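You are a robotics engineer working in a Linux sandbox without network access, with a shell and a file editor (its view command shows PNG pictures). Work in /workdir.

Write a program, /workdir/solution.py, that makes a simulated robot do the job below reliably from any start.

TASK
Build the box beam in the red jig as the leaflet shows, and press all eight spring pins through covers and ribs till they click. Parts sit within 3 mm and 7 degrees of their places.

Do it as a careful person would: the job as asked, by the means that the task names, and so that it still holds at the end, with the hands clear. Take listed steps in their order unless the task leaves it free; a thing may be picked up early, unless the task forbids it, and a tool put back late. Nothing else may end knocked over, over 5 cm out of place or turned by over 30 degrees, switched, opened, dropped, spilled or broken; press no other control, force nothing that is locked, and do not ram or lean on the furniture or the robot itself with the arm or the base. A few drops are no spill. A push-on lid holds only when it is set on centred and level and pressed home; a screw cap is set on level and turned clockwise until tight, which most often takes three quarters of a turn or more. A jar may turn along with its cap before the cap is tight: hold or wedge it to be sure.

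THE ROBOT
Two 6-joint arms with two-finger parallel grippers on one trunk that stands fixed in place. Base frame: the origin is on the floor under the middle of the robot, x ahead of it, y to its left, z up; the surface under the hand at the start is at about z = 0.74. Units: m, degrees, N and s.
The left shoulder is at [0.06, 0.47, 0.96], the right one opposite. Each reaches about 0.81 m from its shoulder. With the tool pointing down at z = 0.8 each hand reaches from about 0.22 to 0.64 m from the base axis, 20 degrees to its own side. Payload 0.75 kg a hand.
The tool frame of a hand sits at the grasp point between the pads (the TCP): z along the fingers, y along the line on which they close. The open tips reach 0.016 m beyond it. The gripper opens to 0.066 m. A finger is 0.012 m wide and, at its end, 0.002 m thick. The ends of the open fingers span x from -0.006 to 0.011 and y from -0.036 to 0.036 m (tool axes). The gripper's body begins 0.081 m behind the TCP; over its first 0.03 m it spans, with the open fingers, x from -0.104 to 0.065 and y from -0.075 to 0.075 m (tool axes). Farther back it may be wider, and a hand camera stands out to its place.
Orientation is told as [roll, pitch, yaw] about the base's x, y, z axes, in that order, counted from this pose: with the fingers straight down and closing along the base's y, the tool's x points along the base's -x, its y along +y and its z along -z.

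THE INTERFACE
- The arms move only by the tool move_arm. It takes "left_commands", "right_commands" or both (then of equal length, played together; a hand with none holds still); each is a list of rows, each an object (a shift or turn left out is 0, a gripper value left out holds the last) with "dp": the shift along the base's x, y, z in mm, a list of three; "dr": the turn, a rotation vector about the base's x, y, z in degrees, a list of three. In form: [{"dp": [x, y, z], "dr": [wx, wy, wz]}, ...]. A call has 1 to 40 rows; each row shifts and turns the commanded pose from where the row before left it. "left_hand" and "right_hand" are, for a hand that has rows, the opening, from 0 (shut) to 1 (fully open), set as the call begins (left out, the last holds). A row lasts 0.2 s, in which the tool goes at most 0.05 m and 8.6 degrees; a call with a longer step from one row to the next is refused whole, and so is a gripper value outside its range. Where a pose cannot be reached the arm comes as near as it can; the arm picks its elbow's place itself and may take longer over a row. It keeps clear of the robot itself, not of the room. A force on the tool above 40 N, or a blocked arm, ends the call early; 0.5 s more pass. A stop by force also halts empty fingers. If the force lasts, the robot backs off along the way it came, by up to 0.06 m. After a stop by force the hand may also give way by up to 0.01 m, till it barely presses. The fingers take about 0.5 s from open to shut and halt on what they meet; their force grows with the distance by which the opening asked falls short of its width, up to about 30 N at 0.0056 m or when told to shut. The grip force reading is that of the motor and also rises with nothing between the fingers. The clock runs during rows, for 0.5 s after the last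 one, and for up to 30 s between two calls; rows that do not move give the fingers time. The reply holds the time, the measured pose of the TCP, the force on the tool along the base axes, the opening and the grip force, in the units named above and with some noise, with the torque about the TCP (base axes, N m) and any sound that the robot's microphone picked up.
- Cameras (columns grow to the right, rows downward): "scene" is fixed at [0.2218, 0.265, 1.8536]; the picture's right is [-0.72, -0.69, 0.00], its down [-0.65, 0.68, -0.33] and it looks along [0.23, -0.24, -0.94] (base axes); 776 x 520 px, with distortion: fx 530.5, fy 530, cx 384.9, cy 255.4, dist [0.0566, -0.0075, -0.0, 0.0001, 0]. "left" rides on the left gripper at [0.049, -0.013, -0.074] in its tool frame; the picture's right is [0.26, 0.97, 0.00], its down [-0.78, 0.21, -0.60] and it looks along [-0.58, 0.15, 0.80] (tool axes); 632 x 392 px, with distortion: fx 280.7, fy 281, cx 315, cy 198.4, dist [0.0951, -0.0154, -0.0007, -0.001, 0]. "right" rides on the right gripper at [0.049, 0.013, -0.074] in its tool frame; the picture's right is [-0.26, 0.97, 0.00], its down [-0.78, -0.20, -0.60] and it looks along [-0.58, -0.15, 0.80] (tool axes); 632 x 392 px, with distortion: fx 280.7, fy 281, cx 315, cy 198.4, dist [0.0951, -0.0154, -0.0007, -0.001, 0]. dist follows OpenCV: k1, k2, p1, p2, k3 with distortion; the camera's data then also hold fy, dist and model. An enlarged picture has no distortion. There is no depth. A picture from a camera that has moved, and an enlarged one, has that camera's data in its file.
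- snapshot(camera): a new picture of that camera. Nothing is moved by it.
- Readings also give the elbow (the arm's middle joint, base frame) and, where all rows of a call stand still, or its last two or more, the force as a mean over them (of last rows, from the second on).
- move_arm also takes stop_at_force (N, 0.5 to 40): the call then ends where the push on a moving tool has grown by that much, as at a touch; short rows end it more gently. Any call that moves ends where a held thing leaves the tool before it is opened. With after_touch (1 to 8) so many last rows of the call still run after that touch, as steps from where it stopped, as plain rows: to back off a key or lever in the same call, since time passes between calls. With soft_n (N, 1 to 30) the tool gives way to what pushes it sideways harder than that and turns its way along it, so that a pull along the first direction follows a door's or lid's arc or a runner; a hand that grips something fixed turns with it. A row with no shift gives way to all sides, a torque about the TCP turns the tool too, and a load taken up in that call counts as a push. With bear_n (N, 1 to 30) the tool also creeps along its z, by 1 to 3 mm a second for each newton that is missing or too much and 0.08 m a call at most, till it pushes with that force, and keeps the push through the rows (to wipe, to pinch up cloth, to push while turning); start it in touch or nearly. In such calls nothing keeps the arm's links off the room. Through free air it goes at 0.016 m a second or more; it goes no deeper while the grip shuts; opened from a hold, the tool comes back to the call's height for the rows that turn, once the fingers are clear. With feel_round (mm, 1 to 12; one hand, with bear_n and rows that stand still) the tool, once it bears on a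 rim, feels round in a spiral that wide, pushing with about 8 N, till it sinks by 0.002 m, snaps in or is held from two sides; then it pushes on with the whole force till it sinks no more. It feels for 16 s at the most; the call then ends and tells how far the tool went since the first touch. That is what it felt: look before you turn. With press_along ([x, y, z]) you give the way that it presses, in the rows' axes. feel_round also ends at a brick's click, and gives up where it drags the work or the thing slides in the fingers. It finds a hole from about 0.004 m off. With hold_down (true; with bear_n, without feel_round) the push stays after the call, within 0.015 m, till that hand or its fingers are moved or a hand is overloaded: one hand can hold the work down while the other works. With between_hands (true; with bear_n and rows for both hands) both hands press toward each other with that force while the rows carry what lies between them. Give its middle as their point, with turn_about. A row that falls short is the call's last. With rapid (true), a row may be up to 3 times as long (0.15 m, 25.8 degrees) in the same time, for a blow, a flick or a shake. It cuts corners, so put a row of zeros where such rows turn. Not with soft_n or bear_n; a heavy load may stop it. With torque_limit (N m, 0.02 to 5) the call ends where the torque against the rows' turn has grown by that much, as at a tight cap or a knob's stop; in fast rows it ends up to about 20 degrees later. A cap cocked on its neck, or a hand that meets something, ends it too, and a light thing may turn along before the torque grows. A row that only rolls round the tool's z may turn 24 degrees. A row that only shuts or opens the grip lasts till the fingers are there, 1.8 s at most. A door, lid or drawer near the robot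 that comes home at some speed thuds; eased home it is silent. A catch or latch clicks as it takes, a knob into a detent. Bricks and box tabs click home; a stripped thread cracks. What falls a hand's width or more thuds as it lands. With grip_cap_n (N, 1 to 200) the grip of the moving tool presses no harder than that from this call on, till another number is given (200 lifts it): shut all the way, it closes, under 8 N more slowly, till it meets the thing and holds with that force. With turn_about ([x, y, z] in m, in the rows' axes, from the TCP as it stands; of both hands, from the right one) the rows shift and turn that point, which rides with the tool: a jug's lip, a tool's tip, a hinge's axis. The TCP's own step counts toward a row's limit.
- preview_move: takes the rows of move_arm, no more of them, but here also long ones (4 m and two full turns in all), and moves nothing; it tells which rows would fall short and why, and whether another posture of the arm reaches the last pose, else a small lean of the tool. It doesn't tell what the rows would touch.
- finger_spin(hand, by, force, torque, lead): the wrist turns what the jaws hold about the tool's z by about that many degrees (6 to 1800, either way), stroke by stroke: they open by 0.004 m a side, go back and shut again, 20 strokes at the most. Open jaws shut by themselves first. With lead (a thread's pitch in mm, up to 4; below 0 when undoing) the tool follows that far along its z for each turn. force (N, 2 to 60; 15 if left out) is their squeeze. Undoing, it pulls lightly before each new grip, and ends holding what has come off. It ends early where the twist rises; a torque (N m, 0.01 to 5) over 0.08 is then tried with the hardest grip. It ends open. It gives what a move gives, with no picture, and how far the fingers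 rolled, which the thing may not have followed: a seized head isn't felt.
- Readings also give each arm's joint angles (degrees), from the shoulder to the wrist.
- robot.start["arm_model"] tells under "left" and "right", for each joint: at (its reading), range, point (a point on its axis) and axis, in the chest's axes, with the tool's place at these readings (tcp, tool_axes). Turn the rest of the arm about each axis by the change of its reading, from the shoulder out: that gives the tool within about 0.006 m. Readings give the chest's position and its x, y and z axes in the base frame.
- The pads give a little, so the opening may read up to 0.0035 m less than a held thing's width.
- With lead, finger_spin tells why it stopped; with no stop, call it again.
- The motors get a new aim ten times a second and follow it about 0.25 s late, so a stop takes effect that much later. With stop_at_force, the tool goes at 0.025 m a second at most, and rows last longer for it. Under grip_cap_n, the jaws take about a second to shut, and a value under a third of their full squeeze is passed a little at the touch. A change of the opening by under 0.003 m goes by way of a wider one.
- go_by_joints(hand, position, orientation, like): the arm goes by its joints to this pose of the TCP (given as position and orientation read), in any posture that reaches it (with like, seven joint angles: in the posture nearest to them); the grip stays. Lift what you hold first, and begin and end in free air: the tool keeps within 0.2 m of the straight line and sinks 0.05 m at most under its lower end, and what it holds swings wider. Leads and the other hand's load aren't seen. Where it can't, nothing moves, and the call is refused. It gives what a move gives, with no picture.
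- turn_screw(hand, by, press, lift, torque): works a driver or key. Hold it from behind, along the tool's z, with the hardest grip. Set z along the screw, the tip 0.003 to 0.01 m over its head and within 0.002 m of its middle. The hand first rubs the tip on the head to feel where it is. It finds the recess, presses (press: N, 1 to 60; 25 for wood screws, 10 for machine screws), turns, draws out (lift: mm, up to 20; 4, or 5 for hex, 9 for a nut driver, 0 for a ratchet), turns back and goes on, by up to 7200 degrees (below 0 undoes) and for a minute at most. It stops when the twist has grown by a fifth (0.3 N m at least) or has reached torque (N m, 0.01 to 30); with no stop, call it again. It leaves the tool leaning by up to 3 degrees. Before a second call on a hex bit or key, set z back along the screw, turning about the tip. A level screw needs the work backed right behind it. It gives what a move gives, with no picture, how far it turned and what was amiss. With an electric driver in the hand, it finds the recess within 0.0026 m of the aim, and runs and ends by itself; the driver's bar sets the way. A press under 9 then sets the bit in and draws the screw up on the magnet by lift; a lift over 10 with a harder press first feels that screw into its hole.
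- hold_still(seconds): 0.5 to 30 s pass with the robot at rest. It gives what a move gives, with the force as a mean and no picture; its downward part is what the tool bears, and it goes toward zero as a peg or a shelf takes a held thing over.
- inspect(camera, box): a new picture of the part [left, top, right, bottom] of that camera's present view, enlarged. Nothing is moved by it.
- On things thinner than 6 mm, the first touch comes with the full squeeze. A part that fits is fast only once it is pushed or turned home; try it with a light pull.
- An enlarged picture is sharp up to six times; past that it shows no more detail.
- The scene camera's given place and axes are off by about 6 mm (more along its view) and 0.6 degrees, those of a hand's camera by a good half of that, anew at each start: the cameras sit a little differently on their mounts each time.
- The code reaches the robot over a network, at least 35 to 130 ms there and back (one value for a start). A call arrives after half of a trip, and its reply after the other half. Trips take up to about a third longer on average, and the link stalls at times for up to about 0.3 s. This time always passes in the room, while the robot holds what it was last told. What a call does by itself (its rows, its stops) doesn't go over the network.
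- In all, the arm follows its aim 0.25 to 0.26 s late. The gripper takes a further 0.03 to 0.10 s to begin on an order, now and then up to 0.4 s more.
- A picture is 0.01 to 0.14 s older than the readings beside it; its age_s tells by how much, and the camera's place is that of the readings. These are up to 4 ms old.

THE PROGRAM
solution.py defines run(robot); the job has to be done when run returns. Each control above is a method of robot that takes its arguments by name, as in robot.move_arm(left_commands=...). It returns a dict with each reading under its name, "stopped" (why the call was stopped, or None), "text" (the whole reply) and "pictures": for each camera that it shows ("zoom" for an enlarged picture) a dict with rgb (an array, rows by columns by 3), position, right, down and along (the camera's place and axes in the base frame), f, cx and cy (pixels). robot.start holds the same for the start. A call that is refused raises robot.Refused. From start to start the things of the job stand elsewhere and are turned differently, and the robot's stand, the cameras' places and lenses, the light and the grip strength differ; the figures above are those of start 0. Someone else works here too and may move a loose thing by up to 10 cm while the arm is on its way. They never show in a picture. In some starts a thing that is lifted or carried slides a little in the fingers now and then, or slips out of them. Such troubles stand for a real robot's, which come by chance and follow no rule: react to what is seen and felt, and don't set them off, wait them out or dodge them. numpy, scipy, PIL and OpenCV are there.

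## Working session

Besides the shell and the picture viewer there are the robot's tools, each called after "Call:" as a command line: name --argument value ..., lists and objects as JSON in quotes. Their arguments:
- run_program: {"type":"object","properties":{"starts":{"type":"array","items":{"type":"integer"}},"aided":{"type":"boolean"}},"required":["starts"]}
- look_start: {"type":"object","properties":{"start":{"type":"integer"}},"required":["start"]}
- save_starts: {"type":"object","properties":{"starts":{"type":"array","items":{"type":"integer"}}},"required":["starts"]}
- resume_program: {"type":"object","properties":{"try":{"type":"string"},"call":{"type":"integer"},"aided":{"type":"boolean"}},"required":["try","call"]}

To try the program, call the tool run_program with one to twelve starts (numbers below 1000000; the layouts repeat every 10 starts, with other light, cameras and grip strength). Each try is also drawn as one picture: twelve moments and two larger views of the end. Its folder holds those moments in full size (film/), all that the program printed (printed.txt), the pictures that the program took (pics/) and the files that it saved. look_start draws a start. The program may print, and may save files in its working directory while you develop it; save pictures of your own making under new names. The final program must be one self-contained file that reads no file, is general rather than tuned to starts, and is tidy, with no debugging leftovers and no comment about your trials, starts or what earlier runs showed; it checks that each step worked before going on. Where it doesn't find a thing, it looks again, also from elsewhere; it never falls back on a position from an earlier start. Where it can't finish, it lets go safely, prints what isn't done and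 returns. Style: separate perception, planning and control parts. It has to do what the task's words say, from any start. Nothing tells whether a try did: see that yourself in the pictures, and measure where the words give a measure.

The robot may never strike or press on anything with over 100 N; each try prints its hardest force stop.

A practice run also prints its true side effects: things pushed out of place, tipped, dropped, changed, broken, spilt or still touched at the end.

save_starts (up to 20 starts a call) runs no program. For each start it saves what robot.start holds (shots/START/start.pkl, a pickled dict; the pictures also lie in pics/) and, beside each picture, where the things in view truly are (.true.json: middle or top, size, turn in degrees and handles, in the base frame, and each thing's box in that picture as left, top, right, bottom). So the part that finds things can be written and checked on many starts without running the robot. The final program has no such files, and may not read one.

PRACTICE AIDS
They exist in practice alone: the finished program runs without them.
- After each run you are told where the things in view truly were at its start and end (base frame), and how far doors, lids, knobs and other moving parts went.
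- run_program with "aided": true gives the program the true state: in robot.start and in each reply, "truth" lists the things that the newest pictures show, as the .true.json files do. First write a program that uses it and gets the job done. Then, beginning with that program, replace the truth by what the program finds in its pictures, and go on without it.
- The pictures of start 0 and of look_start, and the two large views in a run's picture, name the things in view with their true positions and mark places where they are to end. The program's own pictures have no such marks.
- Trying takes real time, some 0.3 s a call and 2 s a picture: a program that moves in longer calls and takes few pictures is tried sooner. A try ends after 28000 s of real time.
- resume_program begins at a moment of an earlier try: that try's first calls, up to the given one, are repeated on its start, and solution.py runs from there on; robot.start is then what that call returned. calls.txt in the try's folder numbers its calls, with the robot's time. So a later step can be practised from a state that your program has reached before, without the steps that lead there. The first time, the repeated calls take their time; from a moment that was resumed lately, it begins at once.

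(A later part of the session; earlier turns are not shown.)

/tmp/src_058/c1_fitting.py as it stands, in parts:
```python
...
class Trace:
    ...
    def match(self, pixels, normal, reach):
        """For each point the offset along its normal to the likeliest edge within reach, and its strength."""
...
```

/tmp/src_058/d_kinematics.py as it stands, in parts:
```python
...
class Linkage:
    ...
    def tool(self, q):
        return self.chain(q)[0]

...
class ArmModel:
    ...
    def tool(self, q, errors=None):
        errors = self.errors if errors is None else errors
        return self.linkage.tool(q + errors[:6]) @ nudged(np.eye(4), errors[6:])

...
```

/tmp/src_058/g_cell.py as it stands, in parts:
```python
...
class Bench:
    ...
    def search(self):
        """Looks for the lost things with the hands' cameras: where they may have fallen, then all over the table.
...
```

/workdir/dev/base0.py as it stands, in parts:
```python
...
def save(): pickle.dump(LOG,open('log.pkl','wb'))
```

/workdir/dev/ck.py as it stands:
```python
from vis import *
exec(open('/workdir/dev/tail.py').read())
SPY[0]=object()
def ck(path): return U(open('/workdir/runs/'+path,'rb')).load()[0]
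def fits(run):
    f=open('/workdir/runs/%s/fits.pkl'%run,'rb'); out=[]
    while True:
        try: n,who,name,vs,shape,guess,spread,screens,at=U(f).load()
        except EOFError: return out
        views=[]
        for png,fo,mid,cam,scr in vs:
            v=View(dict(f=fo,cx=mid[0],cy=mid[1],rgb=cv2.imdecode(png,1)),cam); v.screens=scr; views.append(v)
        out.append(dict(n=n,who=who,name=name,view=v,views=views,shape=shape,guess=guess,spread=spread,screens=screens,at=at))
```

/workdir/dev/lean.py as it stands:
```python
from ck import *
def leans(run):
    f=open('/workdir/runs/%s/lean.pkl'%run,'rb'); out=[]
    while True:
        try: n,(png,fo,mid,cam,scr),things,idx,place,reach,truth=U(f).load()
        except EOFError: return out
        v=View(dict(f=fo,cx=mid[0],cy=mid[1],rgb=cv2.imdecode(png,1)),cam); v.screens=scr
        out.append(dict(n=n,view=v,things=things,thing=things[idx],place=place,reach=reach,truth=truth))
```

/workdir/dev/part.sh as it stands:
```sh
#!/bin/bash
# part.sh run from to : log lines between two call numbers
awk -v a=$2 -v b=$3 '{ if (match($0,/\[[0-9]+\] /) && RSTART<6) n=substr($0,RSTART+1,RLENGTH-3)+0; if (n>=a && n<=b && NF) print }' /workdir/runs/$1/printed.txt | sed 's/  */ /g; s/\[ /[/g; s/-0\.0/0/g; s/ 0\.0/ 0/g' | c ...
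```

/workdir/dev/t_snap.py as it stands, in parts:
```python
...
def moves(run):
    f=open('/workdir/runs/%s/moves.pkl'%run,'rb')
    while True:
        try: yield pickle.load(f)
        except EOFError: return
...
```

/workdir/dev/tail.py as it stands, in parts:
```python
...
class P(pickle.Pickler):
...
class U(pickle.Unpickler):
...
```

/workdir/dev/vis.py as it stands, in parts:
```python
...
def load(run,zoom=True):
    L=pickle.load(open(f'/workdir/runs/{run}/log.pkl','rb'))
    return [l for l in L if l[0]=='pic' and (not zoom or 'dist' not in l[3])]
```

View /workdir/runs/058_start156/film.png

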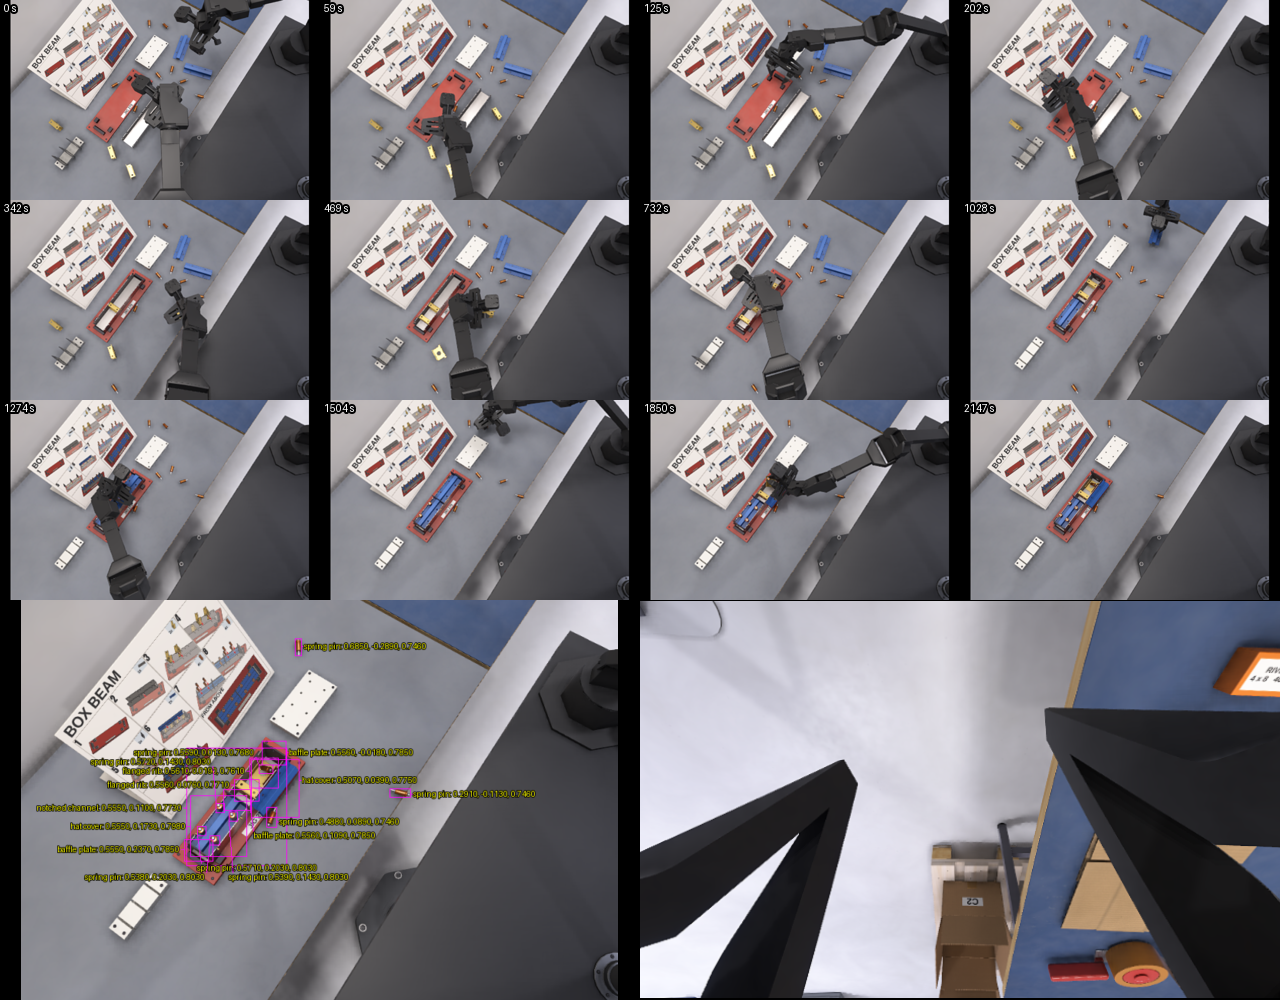

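```bash
cd /workdir && dev/part.sh 058_start156 765 850 170 | grep -v 'glide'; dev/part.sh 058_start156 535 580 170 | grep -v 'glide\|seen_pl\|step h'
```

```text
 [765] step h9 [0.9 -0.2 9.6] rot 0.8
 [766] press 4 at [528.9 142.6 828.8] F [-3.8 2.9 5.5] w 12.7
 [767] press 8 at [528.8 142.8 826.3] F [-1.3 2.2 6.4] w 12.7
 [768] press 11 at [528.7 142.9 824.3] F [2.1 -0.7 9.7] w 12.7
 [769] move_arm: heard: snap
 [769] press 14 at [527.6 142.9 819.1] F [-0.2 -0.8 14.0] w 12.7
 [770] press 0 at [527.7 142.7 819.5] F [-3.5 4.1 -0.7] w 12.7
 [771] grip 32 -> 31.8 force 0.1
=== checkpoint call 772 (goal 14) t=1707 cpu=125
PICK pin [383. -133. 746.] by right t29H o32 w12 sk[0 0] cost 3.7 final True
 [777] resting_fit 0.37/0.31 n95 d [-0.8 1.4 -0.4 0 0 -0.4]
 [777] resting_fit 0.28/0.18 n93 d [-0.7 2.1 -0.1 0 0 1.6]
 [779] step h4 [-1.9 -2.7 0.3] rot 0.4
 [780] step h0 [0 -0.7 -0.3] rot 0.4
 [781] grip 0 -> 13.6 force 3.4
 [782] grip 0 -> 12.4 force 28.6
 [784] hold #1 0.37/0.29 0.45/0.40 0.45/0.37 d [-0.8 0 -2.8 1.8 -1.2 -0.8]
BUILD IN pin [-94. -16.5 30.3] by right t56L bend 36
 [786] hold #0 0.52/0.44 0.55/0.48 d [0.1 -0.2 -0.2 -0.2 -0.1 0]
 [786] seen_place 0.44/0.39 n88 d [0.7 0.6 0.7 0 0 -0.1]
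 [788] step h20 [-0.2 -0.7 20.1] rot 0.4
 [789] step h16 [-0.3 -1.3 14.4] rot 0.5
 [791] step h20 [-1.6 1.0 18.2] rot 0.8
 [792] step h16 [-0.5 0.1 14.7] rot 0.8
 [793] hold #1 0.40/0.27 0.54/0.44 d [2.0 -0.5 -1.9 -0.6 -0.3 0]
 [793] seen_place 0.50/0.38 n195 d [0.9 0.1 -0.2 0 0 0]
 [794] step h13 [-0.8 -1.7 5.8] rot 0.9
 [795] step h9 [-1.5 -1.9 5.7] rot 1.2
 [796] press 4 at [555.2 14.4 829.8] F [-5.9 -8.3 4.8] w 12.9
 [797] press 8 at [554.9 14.2 829.1] F [3.9 6.2 5.9] w 12.9
 [799] step h20 [-1.4 -0.5 19.1] rot 1.2
 [800] step h16 [-0.3 -0.1 15.8] rot 1.2
 [801] hold #2 0.31/0.24 0.30/0.28 0.35/0.34 d [14.9 -0.1 6.7 0.2 -20.1 0.7]
!! [801] the pin has slid in the fingers
the pin has slid in the fingers
 [803] hold #1 0.25/0.19 0.39/0.29 0.39/0.30 d [-7.1 -0.3 -5.0 -0.9 9.2 0.1]
BUILD IN pin [-94. -16.5 30.3] by right t45L bend 42
 [805] hold #1 0.39/0.23 0.54/0.42 0.55/0.39 d [-3.9 -5.8 -0.9 -7.6 4.9 0.2]
BUILD IN pin [-94. -16.5 30.3] by right t54L bend 35
 [808] hold #0 0.53/0.46 0.55/0.47 d [-0.4 -0.2 0 -0.1 0.3 0]
 [808] seen_place 0.23/0.13 n98 d [-0.9 -0.9 1.0 0 0 0.1]
 [810] seen_place 0.34/0.31 n157 d [0.3 0.7 -0.5 -0.1 0 0]
 [812] look_across 0.70/0.56 n95 d [-3.9 -0.8 -0.3 -0.3 3.7 0]
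 [814] step h20 [1.8 0.8 20.7] rot 0.7
 [815] step h16 [1.8 1.1 15.8] rot 1.3
 [817] step h20 [-1.8 0.4 15.1] rot 1.2
 [818] step h16 [1.8 1.8 19.4] rot 1.0
 [820] step h20 [-1.4 -2.4 16.4] rot 1.0
 [821] step h16 [-0.8 -0.9 15.5] rot 1.0
 [823] step h20 [0.2 -0.3 19.2] rot 0.4
 [824] step h16 [1.4 0.7 16.5] rot 0.5
 [825] hold #1 0.30/0.18 0.37/0.27 0.38/0.29 d [2.1 -0.2 1.5 -0.1 -0.3 0]
 [825] seen_place 0.20/0.13 n173 d [-0.2 -0.3 0.6 -0.1 0 0]
 [826] step h13 [2.9 0.5 15.3] rot 1.1
 [827] step h9 [3.1 0.8 15.3] rot 1.4
 [828] press 4 at [556.4 16.2 838.0] F [0.8 3.8 5.2] w 12.9
 [829] press 8 at [556.1 16.3 837.4] F [6.5 11.7 4.3] w 12.9
 [831] step h20 [0.7 1.1 21.9] rot 1.2
 [832] step h16 [-0.9 1.2 16.6] rot 1.4
 [834] step h20 [0.2 -0.8 18.7] rot 0.6
 [835] step h16 [-0.7 0 16.0] rot 0.3
 [836] hold #0 0.35/0.23 0.34/0.23 0.35/0.27 d [0.0 -0.1 0 -0.1 0 0]
 [836] seen_place 0.20/0.13 n190 d [0 -0.5 0.6 -0.1 0 0]
 [837] step h13 [0.0 0.6 15.5] rot 0.4
 [838] step h9 [1.9 2.9 14.6] rot 1.6
 [839] press 4 at [557.5 18.6 836.6] F [-9.6 -13.9 10.0] w 12.9
 [840] press 8 at [557.4 19.2 836.2] F [-1.8 0.9 8.1] w 12.9
 [842] step h20 [-0.5 -0.9 19.0] rot 0.8
 [843] step h16 [0.7 0.4 17.5] rot 0.6
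 [844] hold #0 0.35/0.23 0.37/0.24 0.35/0.30 d [0 -0.3 0.4 -0.3 0.1 0]
 [844] seen_place 0.21/0.14 n189 d [0.1 -0.5 0.6 -0.1 0 0]
 [845] step h13 [1.3 1.6 16.7] rot 0.6
 [846] step h9 [2.6 2.6 15.9] rot 0.7
 [847] press 4 at [554.0 17.9 838.2] F [-1.0 0.2 5.9] w 12.9
 [848] press 8 at [553.6 18.6 837.3] F [-1.9 -2.6 8.2] w 12.9
 [850] step h20 [0.7 -0.9 16.4] rot 1.0
 [535] hold #0 0.49/0.43 0.49/0.42 0.49/0.42 d [0.1 -0.1 -0.2 0 -0.2 0]
 [541] hold #0 0.53/0.43 0.52/0.43 0.51/0.38 d [0.0 -0.1 0 0.1 0 0]
 [546] grip 35 -> 34.6 force 0
 [551] look_at [551. 46. 798.] from [-175. -16. 149.]
 [551] set #0 0.70/0.56 0.73/0.61 d [-0.2 -0.4 2.4 -3.4 0.2 0]
 [553] look_at [551. 46. 798.] from [-144. 99. 149.]
 [553] set #0 0.72/0.60 0.74/0.62 d [-0.2 -0.4 2.4 -3.5 0 0]
!! [553] the cover isn't home
the cover isn't home
SURVEY pin[680 -293 746] pin[456 -150 746] pin[611 -328 746] pin[489 -93 746] pin[383 -133 746] pin[286 -113 746] pin[362 397 746] pin[486 89 746]
PICK cover [550. 46. 801.] by left t46L o35 w15 sk[0 0] cost 1.1 final True
 [565] recognise #0 0.66/0.60 0.65/0.60 d [0 0.1 -0.3 -0.9 0.1 -0.5]
 [569] grip 0 -> 15.6 force 33.0
 [571] hold #0 0.51/0.45 0.52/0.45 0.52/0.46 d [0.3 -0.2 0.7 0.5 -0.2 0.1]
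BUILD IN cover [-64. 0. 40.] by left t42L bend 42
 [573] hold #0 0.50/0.44 0.50/0.44 0.50/0.44 d [0 -0.1 0.1 -0.4 -0.2 -0.2]
 [579] look_across 0.60/0.55 n513 d [0.1 0.9 -0.2 0.2 0.9 -0.2]
```

```bash
cd /workdir && dev/part.sh 058_start160 95 150 170 | grep -v 'seen_pl'
```

```text
 [103] resting_fit 0.48/0.42 n88 d [-1.0 0.4 -0.2 0.2 -0.3 1.5]
 [103] resting_fit 0.28/0.23 n82 d [0.3 0.2 0.2 -0.3 0.7 -0.1]
 [104] glide [-1.2 -0.6 -0.4 0.2 0 -0.1]
 [105] step h4 [0 -0.7 4.6] rot 0.2
 [106] step h0 [0.5 0.5 0.1] rot 0.2
 [107] grip 0 -> 13.6 force 1.8
 [108] grip 0 -> 11.8 force 25.8
 [109] move_arm: stopped in row 7 (left hand): the held thing left the tool; the commanded pose is now the measured one
!! [109] the left arm's move ended early: stopped in row 7 (left hand): the held thing left the tool; the commanded pose is now the measured one
the left arm's move ended early: stopped in row 7 (left hand): the held thing left the tool; the commanded pose is now the measured one
 [110] move_arm: stopped in row 1 (left hand): the held thing left the tool; the commanded pose is now the measured one
!! [110] the left arm's move ended early: stopped in row 1 (left hand): the held thing left the tool; the commanded pose is now the measured one
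the left arm's move ended early: stopped in row 1 (left hand): the held thing left the tool; the commanded pose is now the measured one
 [111] glide [3.1 -2.0 10.4 -0.4 -0.7 0.2]
SURVEY baf[598 350 779] baf[598 390 779] baf[598 430 779] cha[422 65 763] rib[445 263 759] rib[504 557 759] rib[339 298 759] rib[492 151 759] cov[357 -181 748] cov[472 -1
PICK pin [664. -80. 746.] by right t42L o32 w14 sk[-24 26] cost 13.7 final False
 [127] resting_fit 0.45/0.36 n92 d [-0.1 -1.8 -0.7 -0.1 0 -0.5]
 [127] resting_fit 0.32/0.28 n88 d [-0.6 -1.3 0 -0.5 -0.2 0.6]
 [128] glide [0.5 -1.2 -0.3 0 0 -0.2]
 [129] step h10 [0.3 -1.0 10.4] rot 0.3
 [130] step h6 [0.7 0.6 6.2] rot 0.1
 [131] grip 21 -> 21.1 force 0
 [132] step h1 [1.0 1.2 3.0] rot 0.9
 [133] grip 0 -> 12.9 force 6.2
 [134] grip 0 -> 11.6 force 32.7
 [135] glide [0.5 0.7 1.2 0.2 -0.3 0]
 [136] hold #2 0.22/0.17 0.26/0.21 0.35/0.27 d [10.4 -5.9 -17.6 -24.1 4.2 -14.2]
DISCARD pin
 [138] move_arm: stopped in row 5 (right hand): the held thing left the tool; the commanded pose is now the measured one
!! [138] the right arm's move ended early: stopped in row 5 (right hand): the held thing left the tool; the commanded pose is now the measured one
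the right arm's move ended early: stopped in row 5 (right hand): the held thing left the tool; the commanded pose is now the measured one
 [139] move_arm: heard: thud, thud
 [139] glide [7.1 1.2 11.3 0.3 -1.6 -0.5]
SEARCH ['pin']
```

```bash
cd /workdir && cat dev/sink.py; dev/part.sh 056_start139 520 545 170 | grep -v 'glide\|seen_pl'; dev/part.sh 058_start160 88 103 170 | grep -v 'glide\|seen_pl'
```

```text
import re,glob,sys,numpy as np
rows=[]
for run in sorted(glob.glob('runs/05[056]*_start*')):
    L=open(run+'/printed.txt').read().split('\n')
    kind=None
    for i,l in enumerate(L):
        m=re.match(r'(BUILD IN|PRESS HOME) ?(\w*)',l)
        if m: kind=m.group(2)
        m=re.search(r'\[(\d+)\] step h9 \[(.*?)\]',l)
        if m and kind=='pin':
            h9=np.array(m.group(2).split(),float); P=[]; res=''
            for k in L[i+1:i+16]:
                p=re.search(r'press (\d+) at \[(.*?)\]',k)
                if p:
                    if p.group(1)!='0': P.append((int(p.group(1)),np.array(p.group(2).split(),float)))
                elif 'snap' in k: res='snap'
                elif k.startswith('!!'): res=res or k[9:45]
                elif 'step' in k or 'grip' in k and res: break
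            if P: rows.append((run[5:],m.group(1),h9,P,res))
print(len(rows))
def show(r):
    z=[p[1][2] for p in r[3]]; xy=[np.linalg.norm(p[1][:2]-r[3][min(1,len(r[3])-1)][1][:2]) for p in r[3]]
    print(r[0],r[1],r[2],'sink',np.round(z[0]-np.array(z[1:]),1),'side',np.round(xy[2:],1),r[4])
ok=[r for r in rows if r[4]=='snap' and len(r[3])>=3]
s=np.array([[r[3][0][1][2]-r[3][k][1][2] for k in (1,2)] for r in ok])
print(len(ok),np.percentile(s,[0,1,2,5,25,50,75,100],axis=0).T)
for r in sorted(ok,key=lambda r:r[3][0][1][2]-r[3][2][1][2])[:16]: show(r)
print('--- no snap, pressed on')
for r in rows:
    if r[4]!='snap' and len(r[3])>=3: show(r)
print('--- probes given up')
g=[r for r in rows if len(r[3])==2 and 'start139' not in r[0]]
for r in g: show(r)
 [520] grip 0 -> 13.4 force 5.4
 [521] grip 0 -> 12.6 force 26.2
 [523] hold #0 0.51/0.47 0.57/0.56 d [0.3 0.1 0.9 0 0 -0.1]
BUILD IN pin [34. -16.5 30.3] by left t43H bend 51
 [526] hold #2 0.46/0.40 0.50/0.45 0.64/0.62 d [9.6 -3.1 -5.9 -3.1 -11.6 0.5]
BUILD IN pin [34. -16.5 30.3] by left t31H bend 48
 [530] hold #0 0.64/0.55 0.65/0.56 d [-0.1 0.1 -0.1 0 0 0]
 [532] step h20 [0.1 0.4 19.8] rot 0.2
 [533] step h16 [-0.3 0.2 15.1] rot 0.2
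 [534] hold #0 0.67/0.57 0.70/0.60 d [0.0 -0.1 -0.1 0 0 0]
 [535] step h13 [-1.1 0.2 11.1] rot 0.4
 [536] step h9 [-0.4 -0.2 9.3] rot 0.4
 [537] press 4 at [565.1 52.1 834.5] F [5.5 -3.1 4.6] w 12.6
 [538] press 8 at [565.3 51.7 834.1] F [-4.0 3.6 8.6] w 12.6
 [539] press 11 at [565.2 50.7 833.5] F [-1.5 0.8 12.2] w 12.6
 [540] press 14 at [565.3 49.3 832.0] F [3.1 -3.8 16.8] w 12.9
 [541] press 17 at [565.8 48.0 830.4] F [4.6 -3.5 20.4] w 12.9
 [542] press 0 at [565.8 47.8 830.4] F [3.1 -2.6 -1.4] w 12.9
 [543] hold #1 0.37/0.32 0.45/0.39 0.46/0.42 d [-0.3 -0.5 0.1 1.0 1.1 0]
 [544] grip 32 -> 31.7 force 0.1
SURVEY baf[598 350 779] baf[598 390 779] baf[598 430 779] cha[422 65 763] rib[445 263 759] rib[504 557 759] rib[339 298 759] rib[492 151 759] cov[357 -181 748] cov[472 -1
PICK pin [654. 62. 746.] by left t49L o32 w14 sk[-36 0] cost 8.7 final False
 [103] resting_fit 0.48/0.42 n88 d [-1.0 0.4 -0.2 0.2 -0.3 1.5]
 [103] resting_fit 0.28/0.23 n82 d [0.3 0.2 0.2 -0.3 0.7 -0.1]
```

```bash
cd /workdir && python3 - <<'E'
from PIL import Image
import glob
fs=['runs/058_start156/v%03d.jpg'%n for n in (793,801,803,808)]
ims=[Image.open(f) for f in fs]
w,h=ims[0].size; print(w,h)
s=640/w
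o=Image.new('RGB',(1280,int(h*s)*2))
for i,m in enumerate(ims): o.paste(m.resize((640,int(h*s))),((i%2)*640,(i//2)*int(h*s)))
o.save('dev/look156.png')
E
```

```text
1264 784
```

View /workdir/dev/look156.png

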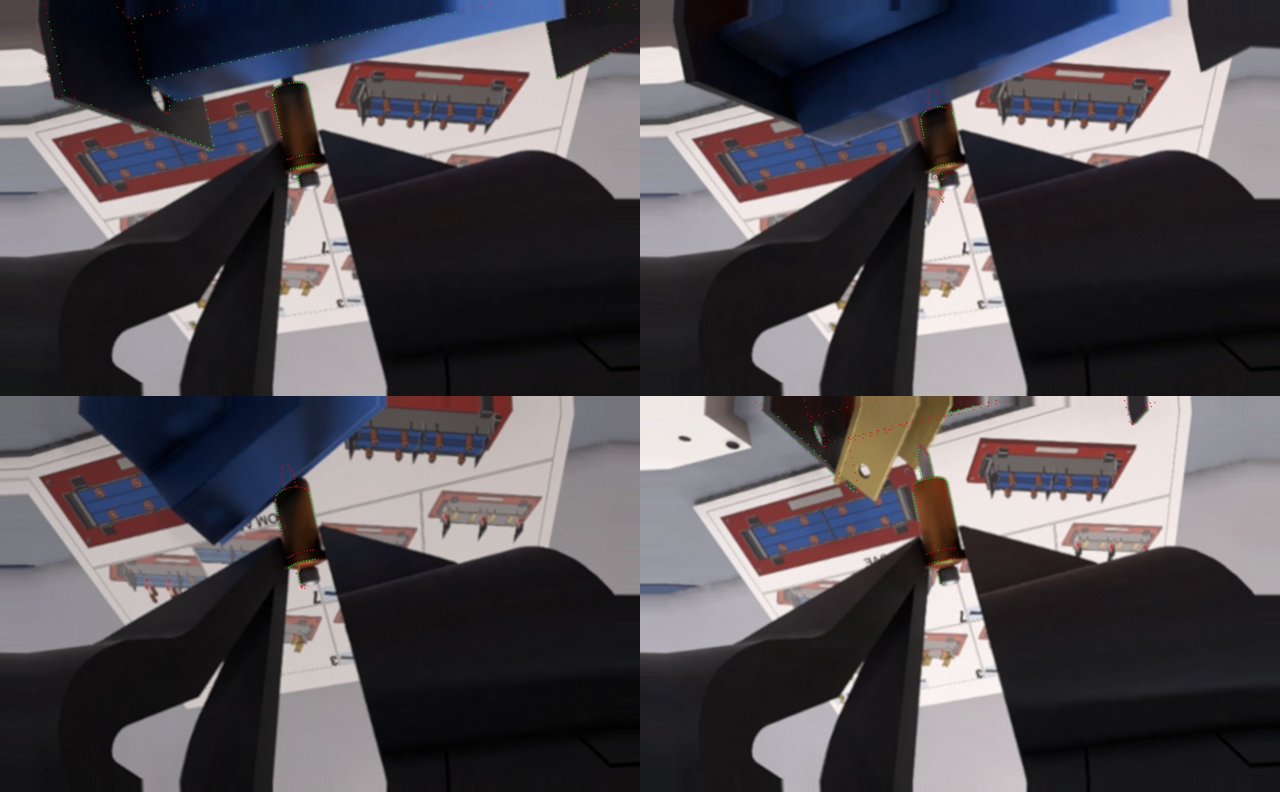

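```bash
cd /workdir && cat > dev/sink2.py <<'E'
import re,glob,sys,numpy as np
from lean import *
rows=[]
for run in sorted(glob.glob('/workdir/runs/05[05678]*_start*')):
    L=open(run+'/printed.txt').read().split('\n')
    cks=sorted(glob.glob(run+'/ck_*'))
    if not cks or not os.path.exists(run+'/moves.pkl'): continue
    job=U(open(cks[0],'rb')).load()[0]; M={m.side:m for m in job.models}
    mv={}; f=open(run+'/moves.pkl','rb')
    while True:
        try: d=pickle.load(f)
        except EOFError: break
        mv[d['n']]=d
    kind=None
    for i,l in enumerate(L):
        m=re.match(r'BUILD IN (\w*).* by (\w+) (\w+)',l)
        if m: kind,side,tilt=m.groups()
        if l.startswith('PRESS HOME'): kind=None
        m=re.search(r'\[(\d+)\] step h9 \[(.*?)\]',l)
        if m and kind=='pin':
            n=int(m.group(1)); h9=np.array(m.group(2).split(),float); P=[]; res=''
            z0=M[side].tool(mv[n]['q'])[2,3]
            for k in L[i+1:i+16]:
                p=re.search(r'\[(\d+)\] press (\d+) at \[(.*?)\]',k)
                if p:
                    if p.group(2)!='0': P.append(h9[2]+M[side].tool(mv[int(p.group(1))]['q'])[2,3]-z0)
                elif 'snap' in k: res='snap'
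                elif k.startswith('!!'): res=res or k[9:45]
                elif 'step' in k or 'grip' in k and res: break
            if len(P)>1: rows.append((run[14:],n,tilt,h9,np.array(P),res))
print(len(rows))
def show(r): print(r[0],r[1],r[2],r[3],'heights',np.round(r[4],1),r[5])
ok=[r for r in rows if r[5]=='snap']
print('ok',len(ok),'height at 8 N',np.percentile([r[4][1] for r in ok],[0,1,5,25,50,75,95,99,100]).round(1))
for r in sorted(ok,key=lambda r:r[4][0]-r[4][1])[:10]: show(r)
print('--- no snap, pressed on')
for r in rows:
    if r[5]!='snap' and len(r[4])>=3: show(r)
print('--- probes given up')
for r in rows:
    if len(r[4])==2 and r[5]!='snap' and not ('start139' in r[0] and r[1]>560) and not ('start156' in r[0] and r[1]>800): show(r)
E
cd dev && timeout 400 python3 -u sink2.py
```

```text
551
ok 460 height at 8 N [2.2 3.5 3.9 4.6 5.1 5.7 7.2 8.  8.6]
055_start126 498 t46L [ 1.3 -1.2  9.9] heights [ 8.2  7.9  3.2 -2.2] snap
050_start103 644 t48L [ 0.9  0.8 10.4] heights [ 7.6  7.1  2.3 -2.4] snap
050_start104 1053 t48L [ 1.2  0.2 10.1] heights [ 9.5  8.6  5.8  2.  -0.3] snap
058_start175 569 t53L [ 1.3 -0.2  9.4] heights [ 8.4  7.4  4.  -0.9] snap
055_start123 760 t47L [0.5 0.4 8.5] heights [ 8.4  7.3  4.8  2.9 -0.8] snap
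057_start148 701 t46L [ 0.6 -0.1  9.3] heights [ 8.9  7.8  4.5 -1.1] snap
056_start134 826 t48L [0.3 0.6 9.2] heights [ 7.5  6.4  3.5 -1.7] snap
057_start147 763 t48L [-0.1  0.   9.3] heights [ 9.   7.9  4.3 -0.9] snap
058_start162 663 t48L [-0.3 -1.   7.2] heights [ 5.   3.8  0.7 -1. ] snap
057_start148 616 t46L [0.  0.7 8.2] heights [ 6.9  5.7  2.6 -2.2] snap
--- no snap, pressed on
050_start108 599 t48L [-0.2 -0.3  8.6] heights [ 7.3  4.5  1.9  0.4 -1.9] the pin isn't home
050_start109 482 t31H [0.5 0.6 8.9] heights [6.7 6.2 5.9 4.9 2.9] the pin doesn't go in
055_start123 561 t49L [0.1 0.1 9.7] heights [8.1 7.8 3.6 2.1 0.1] the pin doesn't go in
055_start125 521 t62L [0.3 0.8 9.5] heights [7.9 5.2 3.8 3.5] the right arm's move ended early: ou
056_start138 754 t48L [ 0.1 -0.3  8.8] heights [ 8.5  5.8  3.2 -0.1 -3.2] the pin is not seen in the fingers
056_start139 536 t31H [-0.4 -0.2  9.3] heights [5.  4.6 4.  2.5 0.8] 
057_start149 497 t33H [-0.8  0.3  6.5] heights [ 5.8  3.1  2.2  0.8 -2. ] the pin doesn't go in
057_start155 529 t48L [ 0.3 -1.  10.1] heights [ 7.1  4.2  2.2 -2.6] 
057_start155 699 t49L [-0.1 -0.   9. ] heights [ 6.7  3.6  1.3 -3.1] 
058_start156 1007 t58L [-0.5  1.3  9.3] heights [ 7.6  0.5 -8.3]  the pin doesn't go in
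058_start156 1026 t62L [ 0.3 -0.7  9.9] heights [ 6.3  0.3 -9.2]  the pin is not seen in its place
--- probes given up
050_start100 515 t48L [ 0.7 -1.6 11.3] heights [11.1 11.1] 
050_start102 690 t48L [ 0.2 -2.1 10.9] heights [10.8 10.7] 
050_start105 644 t48L [ 1.8 -1.6 10.9] heights [10.9 11.2] 
050_start109 505 t53H [ 2.4 -1.6 13.1] heights [13.1 13. ] 
050_start109 513 t53H [ 1.3 -1.7 13.3] heights [13.3 13.2] 
050_start109 521 t53H [ 1.4 -1.8 13.4] heights [13.3 13.2] 
050_start114 447 t47L [ 0.  -0.3 10.5] heights [10.5 10.5] 
055_start120 786 t55L [ 1.   1.9 10.7] heights [10.7 10.3] 
055_start120 794 t55L [ 0.3  1.9 10.5] heights [10.5 10.4] 
055_start122 655 t64L [ 0.3  0.8 11.3] heights [11.2 10.7] 
055_start126 640 t47L [1.3 0.1 9.7] heights [9.5 9.4] 
055_start126 699 t47L [ 1.5 -2.3 11.2] heights [11.  10.7] 
055_start127 713 t46L [ 0.9  1.3 10.5] heights [10.5 10.4] 
055_start128 490 t48L [ 2.6 -2.3 13. ] heights [13.  12.7] 
055_start128 567 t58L [ 3.   1.4 13.8] heights [13.8 13.2] 
055_start128 578 t58L [ 2.7  2.3 15.2] heights [15.2 15.1] 
055_start130 710 t47L [ 1.1 -1.  11.5] heights [11.4 11.3] 
056_start133 499 t48L [ 1.4 -1.  10. ] heights [9.9 9.9] 
056_start133 541 t48H [ 1.6  1.8 12. ] heights [12.  11.9] 
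056_start133 629 t56H [ 0.8 -0.6  9.1] heights [9.  8.8] 
056_start134 549 t48L [ 1.9  1.4 12.5] heights [12.5 12.5] 
056_start134 764 t47L [ 0.4  1.1 10.6] heights [10.5 10.4] 
056_start134 818 t48L [ 1.1  2.3 10.5] heights [10.5 10.4] 
056_start135 523 t49L [ 1.7 -2.1 10.6] heights [10.5 10.5] 
056_start135 534 t49L [ 0.8 -0.5 10.5] heights [10.4 10.2] 
056_start138 470 t48L [ 2.6 -1.8 10.3] heights [10.3 10.1] 
056_start140 685 t48L [ 1.5 -2.3 11.3] heights [11.3 11.3] 
056_start140 815 t48L [ 2.  -2.1 11.3] heights [11.3 11.3] 
056_start144 692 t47L [ 1.2  2.1 11. ] heights [10.9 10.4] 
057_start146 573 t47L [ 0.9 -1.3 11. ] heights [11.  10.8] 
057_start148 564 t48L [ 1.7 -2.7 12.3] heights [12.3 12.1] 
057_start149 486 t33H [-1.2 -0.4  8. ] heights [7.4 7.2] 
057_start150 550 t50L [ 1.6 -0.6 11.3] heights [9.4 9.1] 
057_start150 558 t50L [ 1.2 -1.4 11.1] heights [11.  10.8] 
057_start150 566 t50L [ 3.  -0.4 13.1] heights [12.7 12.4] 
057_start150 784 t47L [ 0.7 -1.5  9. ] heights [8.8 8.7] 
057_start152 608 t48L [ 1.2  1.1 10.2] heights [9.2 9. ] 
057_start152 616 t48L [ 1.1 -0.6 11.5] heights [11.4 11.3] 
057_start155 826 t53L [ 0.7  0.5 10.4] heights [10.2  9.6] 
057_start155 837 t53L [ 1.8  2.1 13.5] heights [13.7 13.4] 
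058_start156 795 t56L [-1.5 -1.9  5.7] heights [5.8 5.1] 
058_start157 489 t53L [ 2.2 -0.7 11.4] heights [11.4 11.2] 
058_start158 505 t47L [ 1.8 -1.   9.8] heights [9.7 9.7] 
058_start160 863 t47L [ 1.  -1.9 10.2] heights [10.2 10. ] 
058_start161 723 t56L [ 1.3  2.7 10.8] heights [10.3 10.2] 
058_start162 543 t48L [0.1 1.1 9.4] heights [9.3 9.2] 
058_start163 643 t48L [ 2.8  1.3 11.3] heights [11.4 11.1] 
058_start163 741 t53L [ 2.2  1.1 14.2] heights [14.2 14.2] 
058_start163 749 t53L [ 2.8  1.8 14.2] heights [14.2 14.1] 
```

```bash
cd /workdir && cat > dev/shots.py <<'E'
import re,glob,numpy as np,collections
num=r'(-?[\d.]+)'
cnt=collections.Counter(); lost=collections.Counter()
for p in sorted(glob.glob('/workdir/runs/0[45]*/printed.txt')):
    L=open(p).read().split('\n'); pick=None; known=[]
    for i,l in enumerate(L):
        m=re.match(r'PICK pin \[\s*%s\s+%s\s+%s\] by (\w+) (\w+) o(\S+) w(\S+) sk\[\s*(\S+)\s+(\S+)\] cost (\S+) final (\w+)'%((num,)*3),l)
        if l.startswith(('PICK','PUSH')): pick=None
        if m: pick=m; gripped=False; widths=[]; h=None; continue
        if not pick: continue
        g=re.search(r'grip 0 -> (\S+) force (\S+)',l); s=re.search(r'step h[01] \[(.*?)\]',l)
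        if s and not widths: h=s.group(1)
        cls='twist' if (pick.group(8),pick.group(9))!=('0','0') else ('w'+pick.group(7))
        if g:
            if not widths: cnt[cls]+=1
            widths.append(g.group(1))
        if re.search(r'grip [1-9]\d* ->',l) and widths: pick=None; continue
        if l.startswith('!!') and widths or l.startswith('DISCARD'):
            if 'left the tool' in l or 'not seen in the fingers' in l or 'shut to' in l or 'DISCARD' in l:
                lost[cls]+=1
                a=np.array([float(pick.group(1)),float(pick.group(2))])
                nxt=next((k for k in L[i:] if k.startswith('PICK pin') or k.startswith('PUSH pin')),'')
                n0=int(re.search(r'\[(\d+)\]',[k for k in L[i-12:i+1] if 'grip 0' in k or k.startswith('!!') or 'hold' in k][0]).group(1))
                print(p.split('/')[-2],a,pick.group(5),cls,pick.group(8),pick.group(9),'h',h,widths,'|',l[3:9],l[-60:][:38] if 'left the tool' not in l else re.search(r'row \d+',l).group(0),'| next',nxt[9:25])
            pick=None
print(cnt,lost)
E
python3 dev/shots.py | cut -c1-200
```

```text
043_start63 [ 751. -327.] t40H twist -12 0 h 1.4 -0.4 0.7 ['10.7'] | [828]  !! [828] the fingers shut to 11 mm on  | next [364. -87. 746.]
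043_start65 [ 678. -134.] t50L twist -24 0 h -0.4 0.3 0.7 ['10.8'] | [662]  !! [662] the fingers shut to 11 mm on  | next [ 359. -307.  74
043_start68 [ 646. -299.] t22L w12 0 0 h -0.2 -0.3 0.0 ['11.4', '10.6'] | [846]  !! [846] the pin is not seen in the fi | next [346. -43. 746.]
048_start80 [655.  62.] t46L twist -24 14 h 1.6 -1.7 4.1 ['11.6'] | [122]  !! [122] the fingers shut to 12 mm on  | next [661.  54. 746.]
048_start80 [662.  54.] t49L twist -24 0 h 0.7 -0.2 -0.3 ['13.1', '12.6'] | CARD p DISCARD pin | next [331. 207. 746.]
048_start80 [510.  75.] t49L twist 0 -14 h 0.3 -0.1 0.1 ['19.0', '15.7'] | [1235] !! [1235] the fingers shut to 16 mm on | next [418.  65. 746.]
049_start107 [ 793. -420.] t51L twist 24 26 h 1.0 -0.6 4.0 ['3.2'] | [73] t !! [73] the fingers shut to 3 mm on th | next [ 373. -258.  74
049_start95 [343. 306.] t40H w12 0 0 h 0.3 0.2 -0.2 ['13.3', '12.8'] | [443]  row 14 | next [ 297. -181.  74
050_start104 [ 275. -409.] t35H w12 0 0 h -1.3 -0.0 0.4 ['13.6', '12.7'] | [544]  row 8 | next [428. -71. 746.]
050_start104 [322. -43.] t40H w12 0 0 h 0.3 -0.5 -0.0 ['13.7', '12.6'] | [584]  row 10 | next [327. -52. 746.]
050_start104 [327. -52.] t29H w12 0 0 h 0.3 0.1 0.0 ['13.8', '12.5'] | [606]  !! [606] the pin is not seen in the fi | next [ 441. -126.  74
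050_start104 [ 344. -109.] t40H w12 0 0 h 0.7 0.2 -0.1 ['13.4', '12.7'] | [1009] !! [1009] the pin is not seen in the f | next [ 374. -308.  74
050_start114 [ 661. -410.] t29H w12 0 0 h 0.6 -0.4 -0.5 ['13.4', '12.6'] | [499]  row 7 | next [428. -71. 746.]
051_start207 [ 372. -258.] t45L twist 58 0 h -0.1 -0.3 0.2 ['27.7', '27.4', '27.4', '27.1'] | [108]  !! [108] the fingers shut to 27 mm on  | next [ 742. -399.  74
051_start207 [ 742. -399.] t52L twist -24 0 h 0.1 -0.5 0.6 ['36.0'] | [140]  !! [140] the fingers shut to 36 mm on  | next 
051_start217 [ 714. -305.] t45L twist 58 0 h 1.5 0.6 0.8 ['27.6', '27.0', '27.0'] | [77] t row 1 | next [ 456. -154.  74
051_start217 [ 456. -154.] t45L twist 48 0 h 0.6 0.0 -0.2 ['27.0'] | [142]  row 1 | next [ 372. -258.  74
051_start217 [ 372. -258.] t47L twist -24 0 h -0.4 -0.1 1.1 ['23.2'] | [220]  !! [220] the fingers shut to 23 mm on  | next [ 445. -221.  74
051_start227 [ 713. -305.] t45L twist 58 0 h 0.0 0.9 0.0 ['27.1', '27.1', '27.0', '26.5'] | [73] t !! [73] the fingers shut to 26 mm on t | next 
051_start237 [ 371. -260.] t47L twist -24 0 h 0.5 0.2 1.2 ['32.0'] | [103]  !! [103] the fingers shut to 32 mm on  | next [ 737. -401.  74
051_start237 [ 737. -401.] t45L twist 48 0 h -0.0 -0.2 -0.0 ['26.7', '26.7'] | [138]  row 1 | next [ 711. -309.  74
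052_start257 [ 372. -258.] t45L twist 36 -14 h 0.6 0.4 2.7 ['11.7', '11.2'] | [164]  row 7 | next [ 319. -204.  74
052_start267 [ 786. -430.] t51L twist 48 0 h 0.4 0.6 1.0 ['11.4', '10.6'] | [58] t row 13 | next [ 714. -306.  74Traceback (most recent call last):
  File "/workdir/dev/shots.py", line 23, in <module>
    n0=int(re.search(r'\[(\d+)\]',[k for k in L[i-12:i+1] if 'grip 0' in k or k.startswith('!!') or 'hold' in k][0]).group(1))
                                  ~~~~~~~~~~~~~~~~~~~~~~~~~~~~~~~~~~~~~~~~~~~~~~~~~~~~~~~~~~~~~~~~~~~~~~~~~~~~~~^^^
IndexError: list index out of range
```

```bash
cd /workdir && sed -i '/n0=int/d' dev/shots.py && sed -i 's#0\[45\]\*/printed#05[05678]*/printed#' dev/shots.py && python3 dev/shots.py | cut -c1-200; grep -h -B9 -A1 "^DISCARD pin" runs/05[05678]*/printed.txt | grep 'hold\|grip\|step h[01] \|DISCARD' | cut -c1-140
```

```text
050_start104 [ 275. -409.] t35H w12 0 0 h -1.3 -0.0 0.4 ['13.6', '12.7'] | [544]  row 8 | next [428. -71. 746.]
050_start104 [322. -43.] t40H w12 0 0 h 0.3 -0.5 -0.0 ['13.7', '12.6'] | [584]  row 10 | next [327. -52. 746.]
050_start104 [327. -52.] t29H w12 0 0 h 0.3 0.1 0.0 ['13.8', '12.5'] | [606]  !! [606] the pin is not seen in the fi | next [ 441. -126.  74
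050_start104 [ 344. -109.] t40H w12 0 0 h 0.7 0.2 -0.1 ['13.4', '12.7'] | [1009] !! [1009] the pin is not seen in the f | next [ 374. -308.  74
050_start114 [ 661. -410.] t29H w12 0 0 h 0.6 -0.4 -0.5 ['13.4', '12.6'] | [499]  row 7 | next [428. -71. 746.]
055_start120 [414. -23.] t40H w12 0 0 h 0.2 0.3 -0.0 ['13.4', '12.8'] | [580]  row 8 | next [414.   3. 746.]
055_start130 [653.  58.] t44L twist -36 0 h -0.8 -1.1 -0.4 ['11.7'] | [106]  !! [106] the fingers shut to 12 mm on  | next [331. 207. 747.]
056_start132 [ 300. -133.] t39H w12 0 0 h -0.6 0.4 -0.2 ['13.2', '12.6'] | [502]  row 13 | next [ 519. -493.  74
056_start132 [ 295. -110.] t40H w12 0 0 h 0.2 0.2 -0.3 ['12.9', '12.4'] | [646]  row 16 | next [ 402. -170.  74
056_start133 [ 295. -326.] t22H w12 0 0 h 0.2 -0.5 -0.9 ['13.2', '13.2'] | [441]  row 10 | next [ 326. -165.  74
056_start133 [319. -22.] t40H w12 0 0 h -0.3 1.2 -0.3 ['13.5', '13.0'] | [675]  row 7 | next [328. -37. 746.]
056_start138 [392. -87.] t40H w12 0 0 h 0.2 0.2 0.4 ['13.3', '12.6'] | [761]  !! [761] the pin is not seen in the fi | next [ 645. -300.  74
057_start145 [632. -65.] t43H twist 0 -26 h 2.0 -0.0 5.4 ['11.1', '10.4'] | [712]  row 7 | next [674. -71. 746.]
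057_start147 [ 634. -214.] t12H w12 0 0 h 0.1 1.1 0.3 ['11.4', '10.8'] | [708]  row 6 | next [ 636. -212.  74
057_start147 [350. -88.] t40H w12 0 0 h 1.0 0.8 -0.4 ['13.7', '12.7'] | [800]  row 9 | next [333. -51. 746.]
057_start149 [ 427. -393.] t28H w12 0 0 h -0.4 -0.1 -0.2 ['13.6', '12.7'] | [627]  !! [627] the pin is not seen in the fi | next [ 647. -229.  74
057_start149 [489. -44.] t52L w45.0 0 0 h -0.1 -0.1 0.5 ['44.7', '44.0'] | [698]  row 11 | next [ 314. -135.  74
057_start150 [651.  58.] t49L twist -36 0 h 0.3 0.0 0.2 ['12.9', '11.8'] | CARD p DISCARD pin | next [329. 206. 746.]
057_start150 [431. 400.] t34H w12 0 0 h 0.6 -0.5 0.6 ['13.5', '12.4'] | [581]  !! [581] the pin is not seen in the fi | next [349.  44. 746.]
057_start154 [ 628. -317.] t18H w12 0 0 h 0.7 -0.1 0.0 ['13.1', '12.7'] | [428]  row 8 | next [ 663. -411.  74
058_start160 [654.  62.] t49L twist -36 0 h 0.5 0.5 0.1 ['13.6', '11.8'] | [109]  row 7 | next [664. -80. 746.]
058_start160 [664. -80.] t42L twist -24 26 h 1.0 1.2 3.0 ['12.9', '11.6'] | CARD p DISCARD pin | next [330. 208. 746.]
058_start162 [ 580. -218.] t12H w12 0 0 h -1.0 -0.1 -0.7 ['13.3', '12.9'] | [679]  row 7 | next [ 581. -214.  74
058_start175 [ 302. -177.] t39H w12 0 0 h 0.5 -1.7 0.9 ['13.7', '12.7'] | [537]  row 7 | next [348. 307. 747.]
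Counter({'w12': 669, 'w45.0': 74, 'twist': 56, 'w14': 7}) Counter({'w12': 18, 'twist': 5, 'w45.0': 1})
   [1007] hold #1 0.34/0.28 0.45/0.35 0.48/0.41 d [-0.1 -2.3 -1.6 1.2 1.0 -2.1]
   [1009] hold #1 0.12/0.03 0.26/0.16 0.21/0.18 d [4.4 0.3 5.5 0.7 0.2 0.0]
   [1011] hold #2 0.11/0.03 0.19/0.09 0.30/0.16 d [2.3 0.1 19.4 2.0 -3.8 0.7]
DISCARD pin
   [931] hold #2 0.38/0.25 0.47/0.33 0.55/0.48 d [-7.6 -0.4 0.3 -1.0 15.0 -0.1]
   [933] hold #0 0.56/0.52 0.56/0.53 d [-0.1 -0.1 -0.0 -0.0 0.0 0.0]
DISCARD pin
   [101] step h0 [0.3 0.0 0.2] rot 1.0
   [102] grip 0 -> 12.9 force 3.2
   [103] grip 0 -> 11.8 force 33.0
   [105] hold #2 0.24/0.15 0.36/0.30 0.56/0.51 d [5.7 -0.5 -5.7 2.6 8.1 2.2]
DISCARD pin
   [131] grip 21 -> 21.1 force 0.0
   [132] step h1 [1.0 1.2 3.0] rot 0.9
   [133] grip 0 -> 12.9 force 6.2
   [134] grip 0 -> 11.6 force 32.7
   [136] hold #2 0.22/0.17 0.26/0.21 0.35/0.27 d [10.4 -5.9 -17.6 -24.1 4.2 -14.2]
DISCARD pin
```

```bash
cd /workdir && python3 - <<'E'
from PIL import Image
fs=['runs/058_start160/v%03d.jpg'%n for n in (103,127,136)]+['runs/057_start150/'+f for f in []]
import glob,re
L=open('runs/057_start150/printed.txt').read().split('\n')
i=[k for k,l in enumerate(L) if l.startswith('DISCARD')][0]
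n=int(re.search(r'\[(\d+)\]',L[i-1]).group(1)); fs.append('runs/057_start150/v%03d.jpg'%n)
ims=[Image.open(f) for f in fs]
o=Image.new('RGB',(1280,794))
for i,m in enumerate(ims): o.paste(m.resize((640,397)),((i%2)*640,(i//2)*397))
o.save('dev/look160.png')
print('\n'.join(l[:150] for l in L[i-14:i+14]))
E
```

```text
(no output)
```

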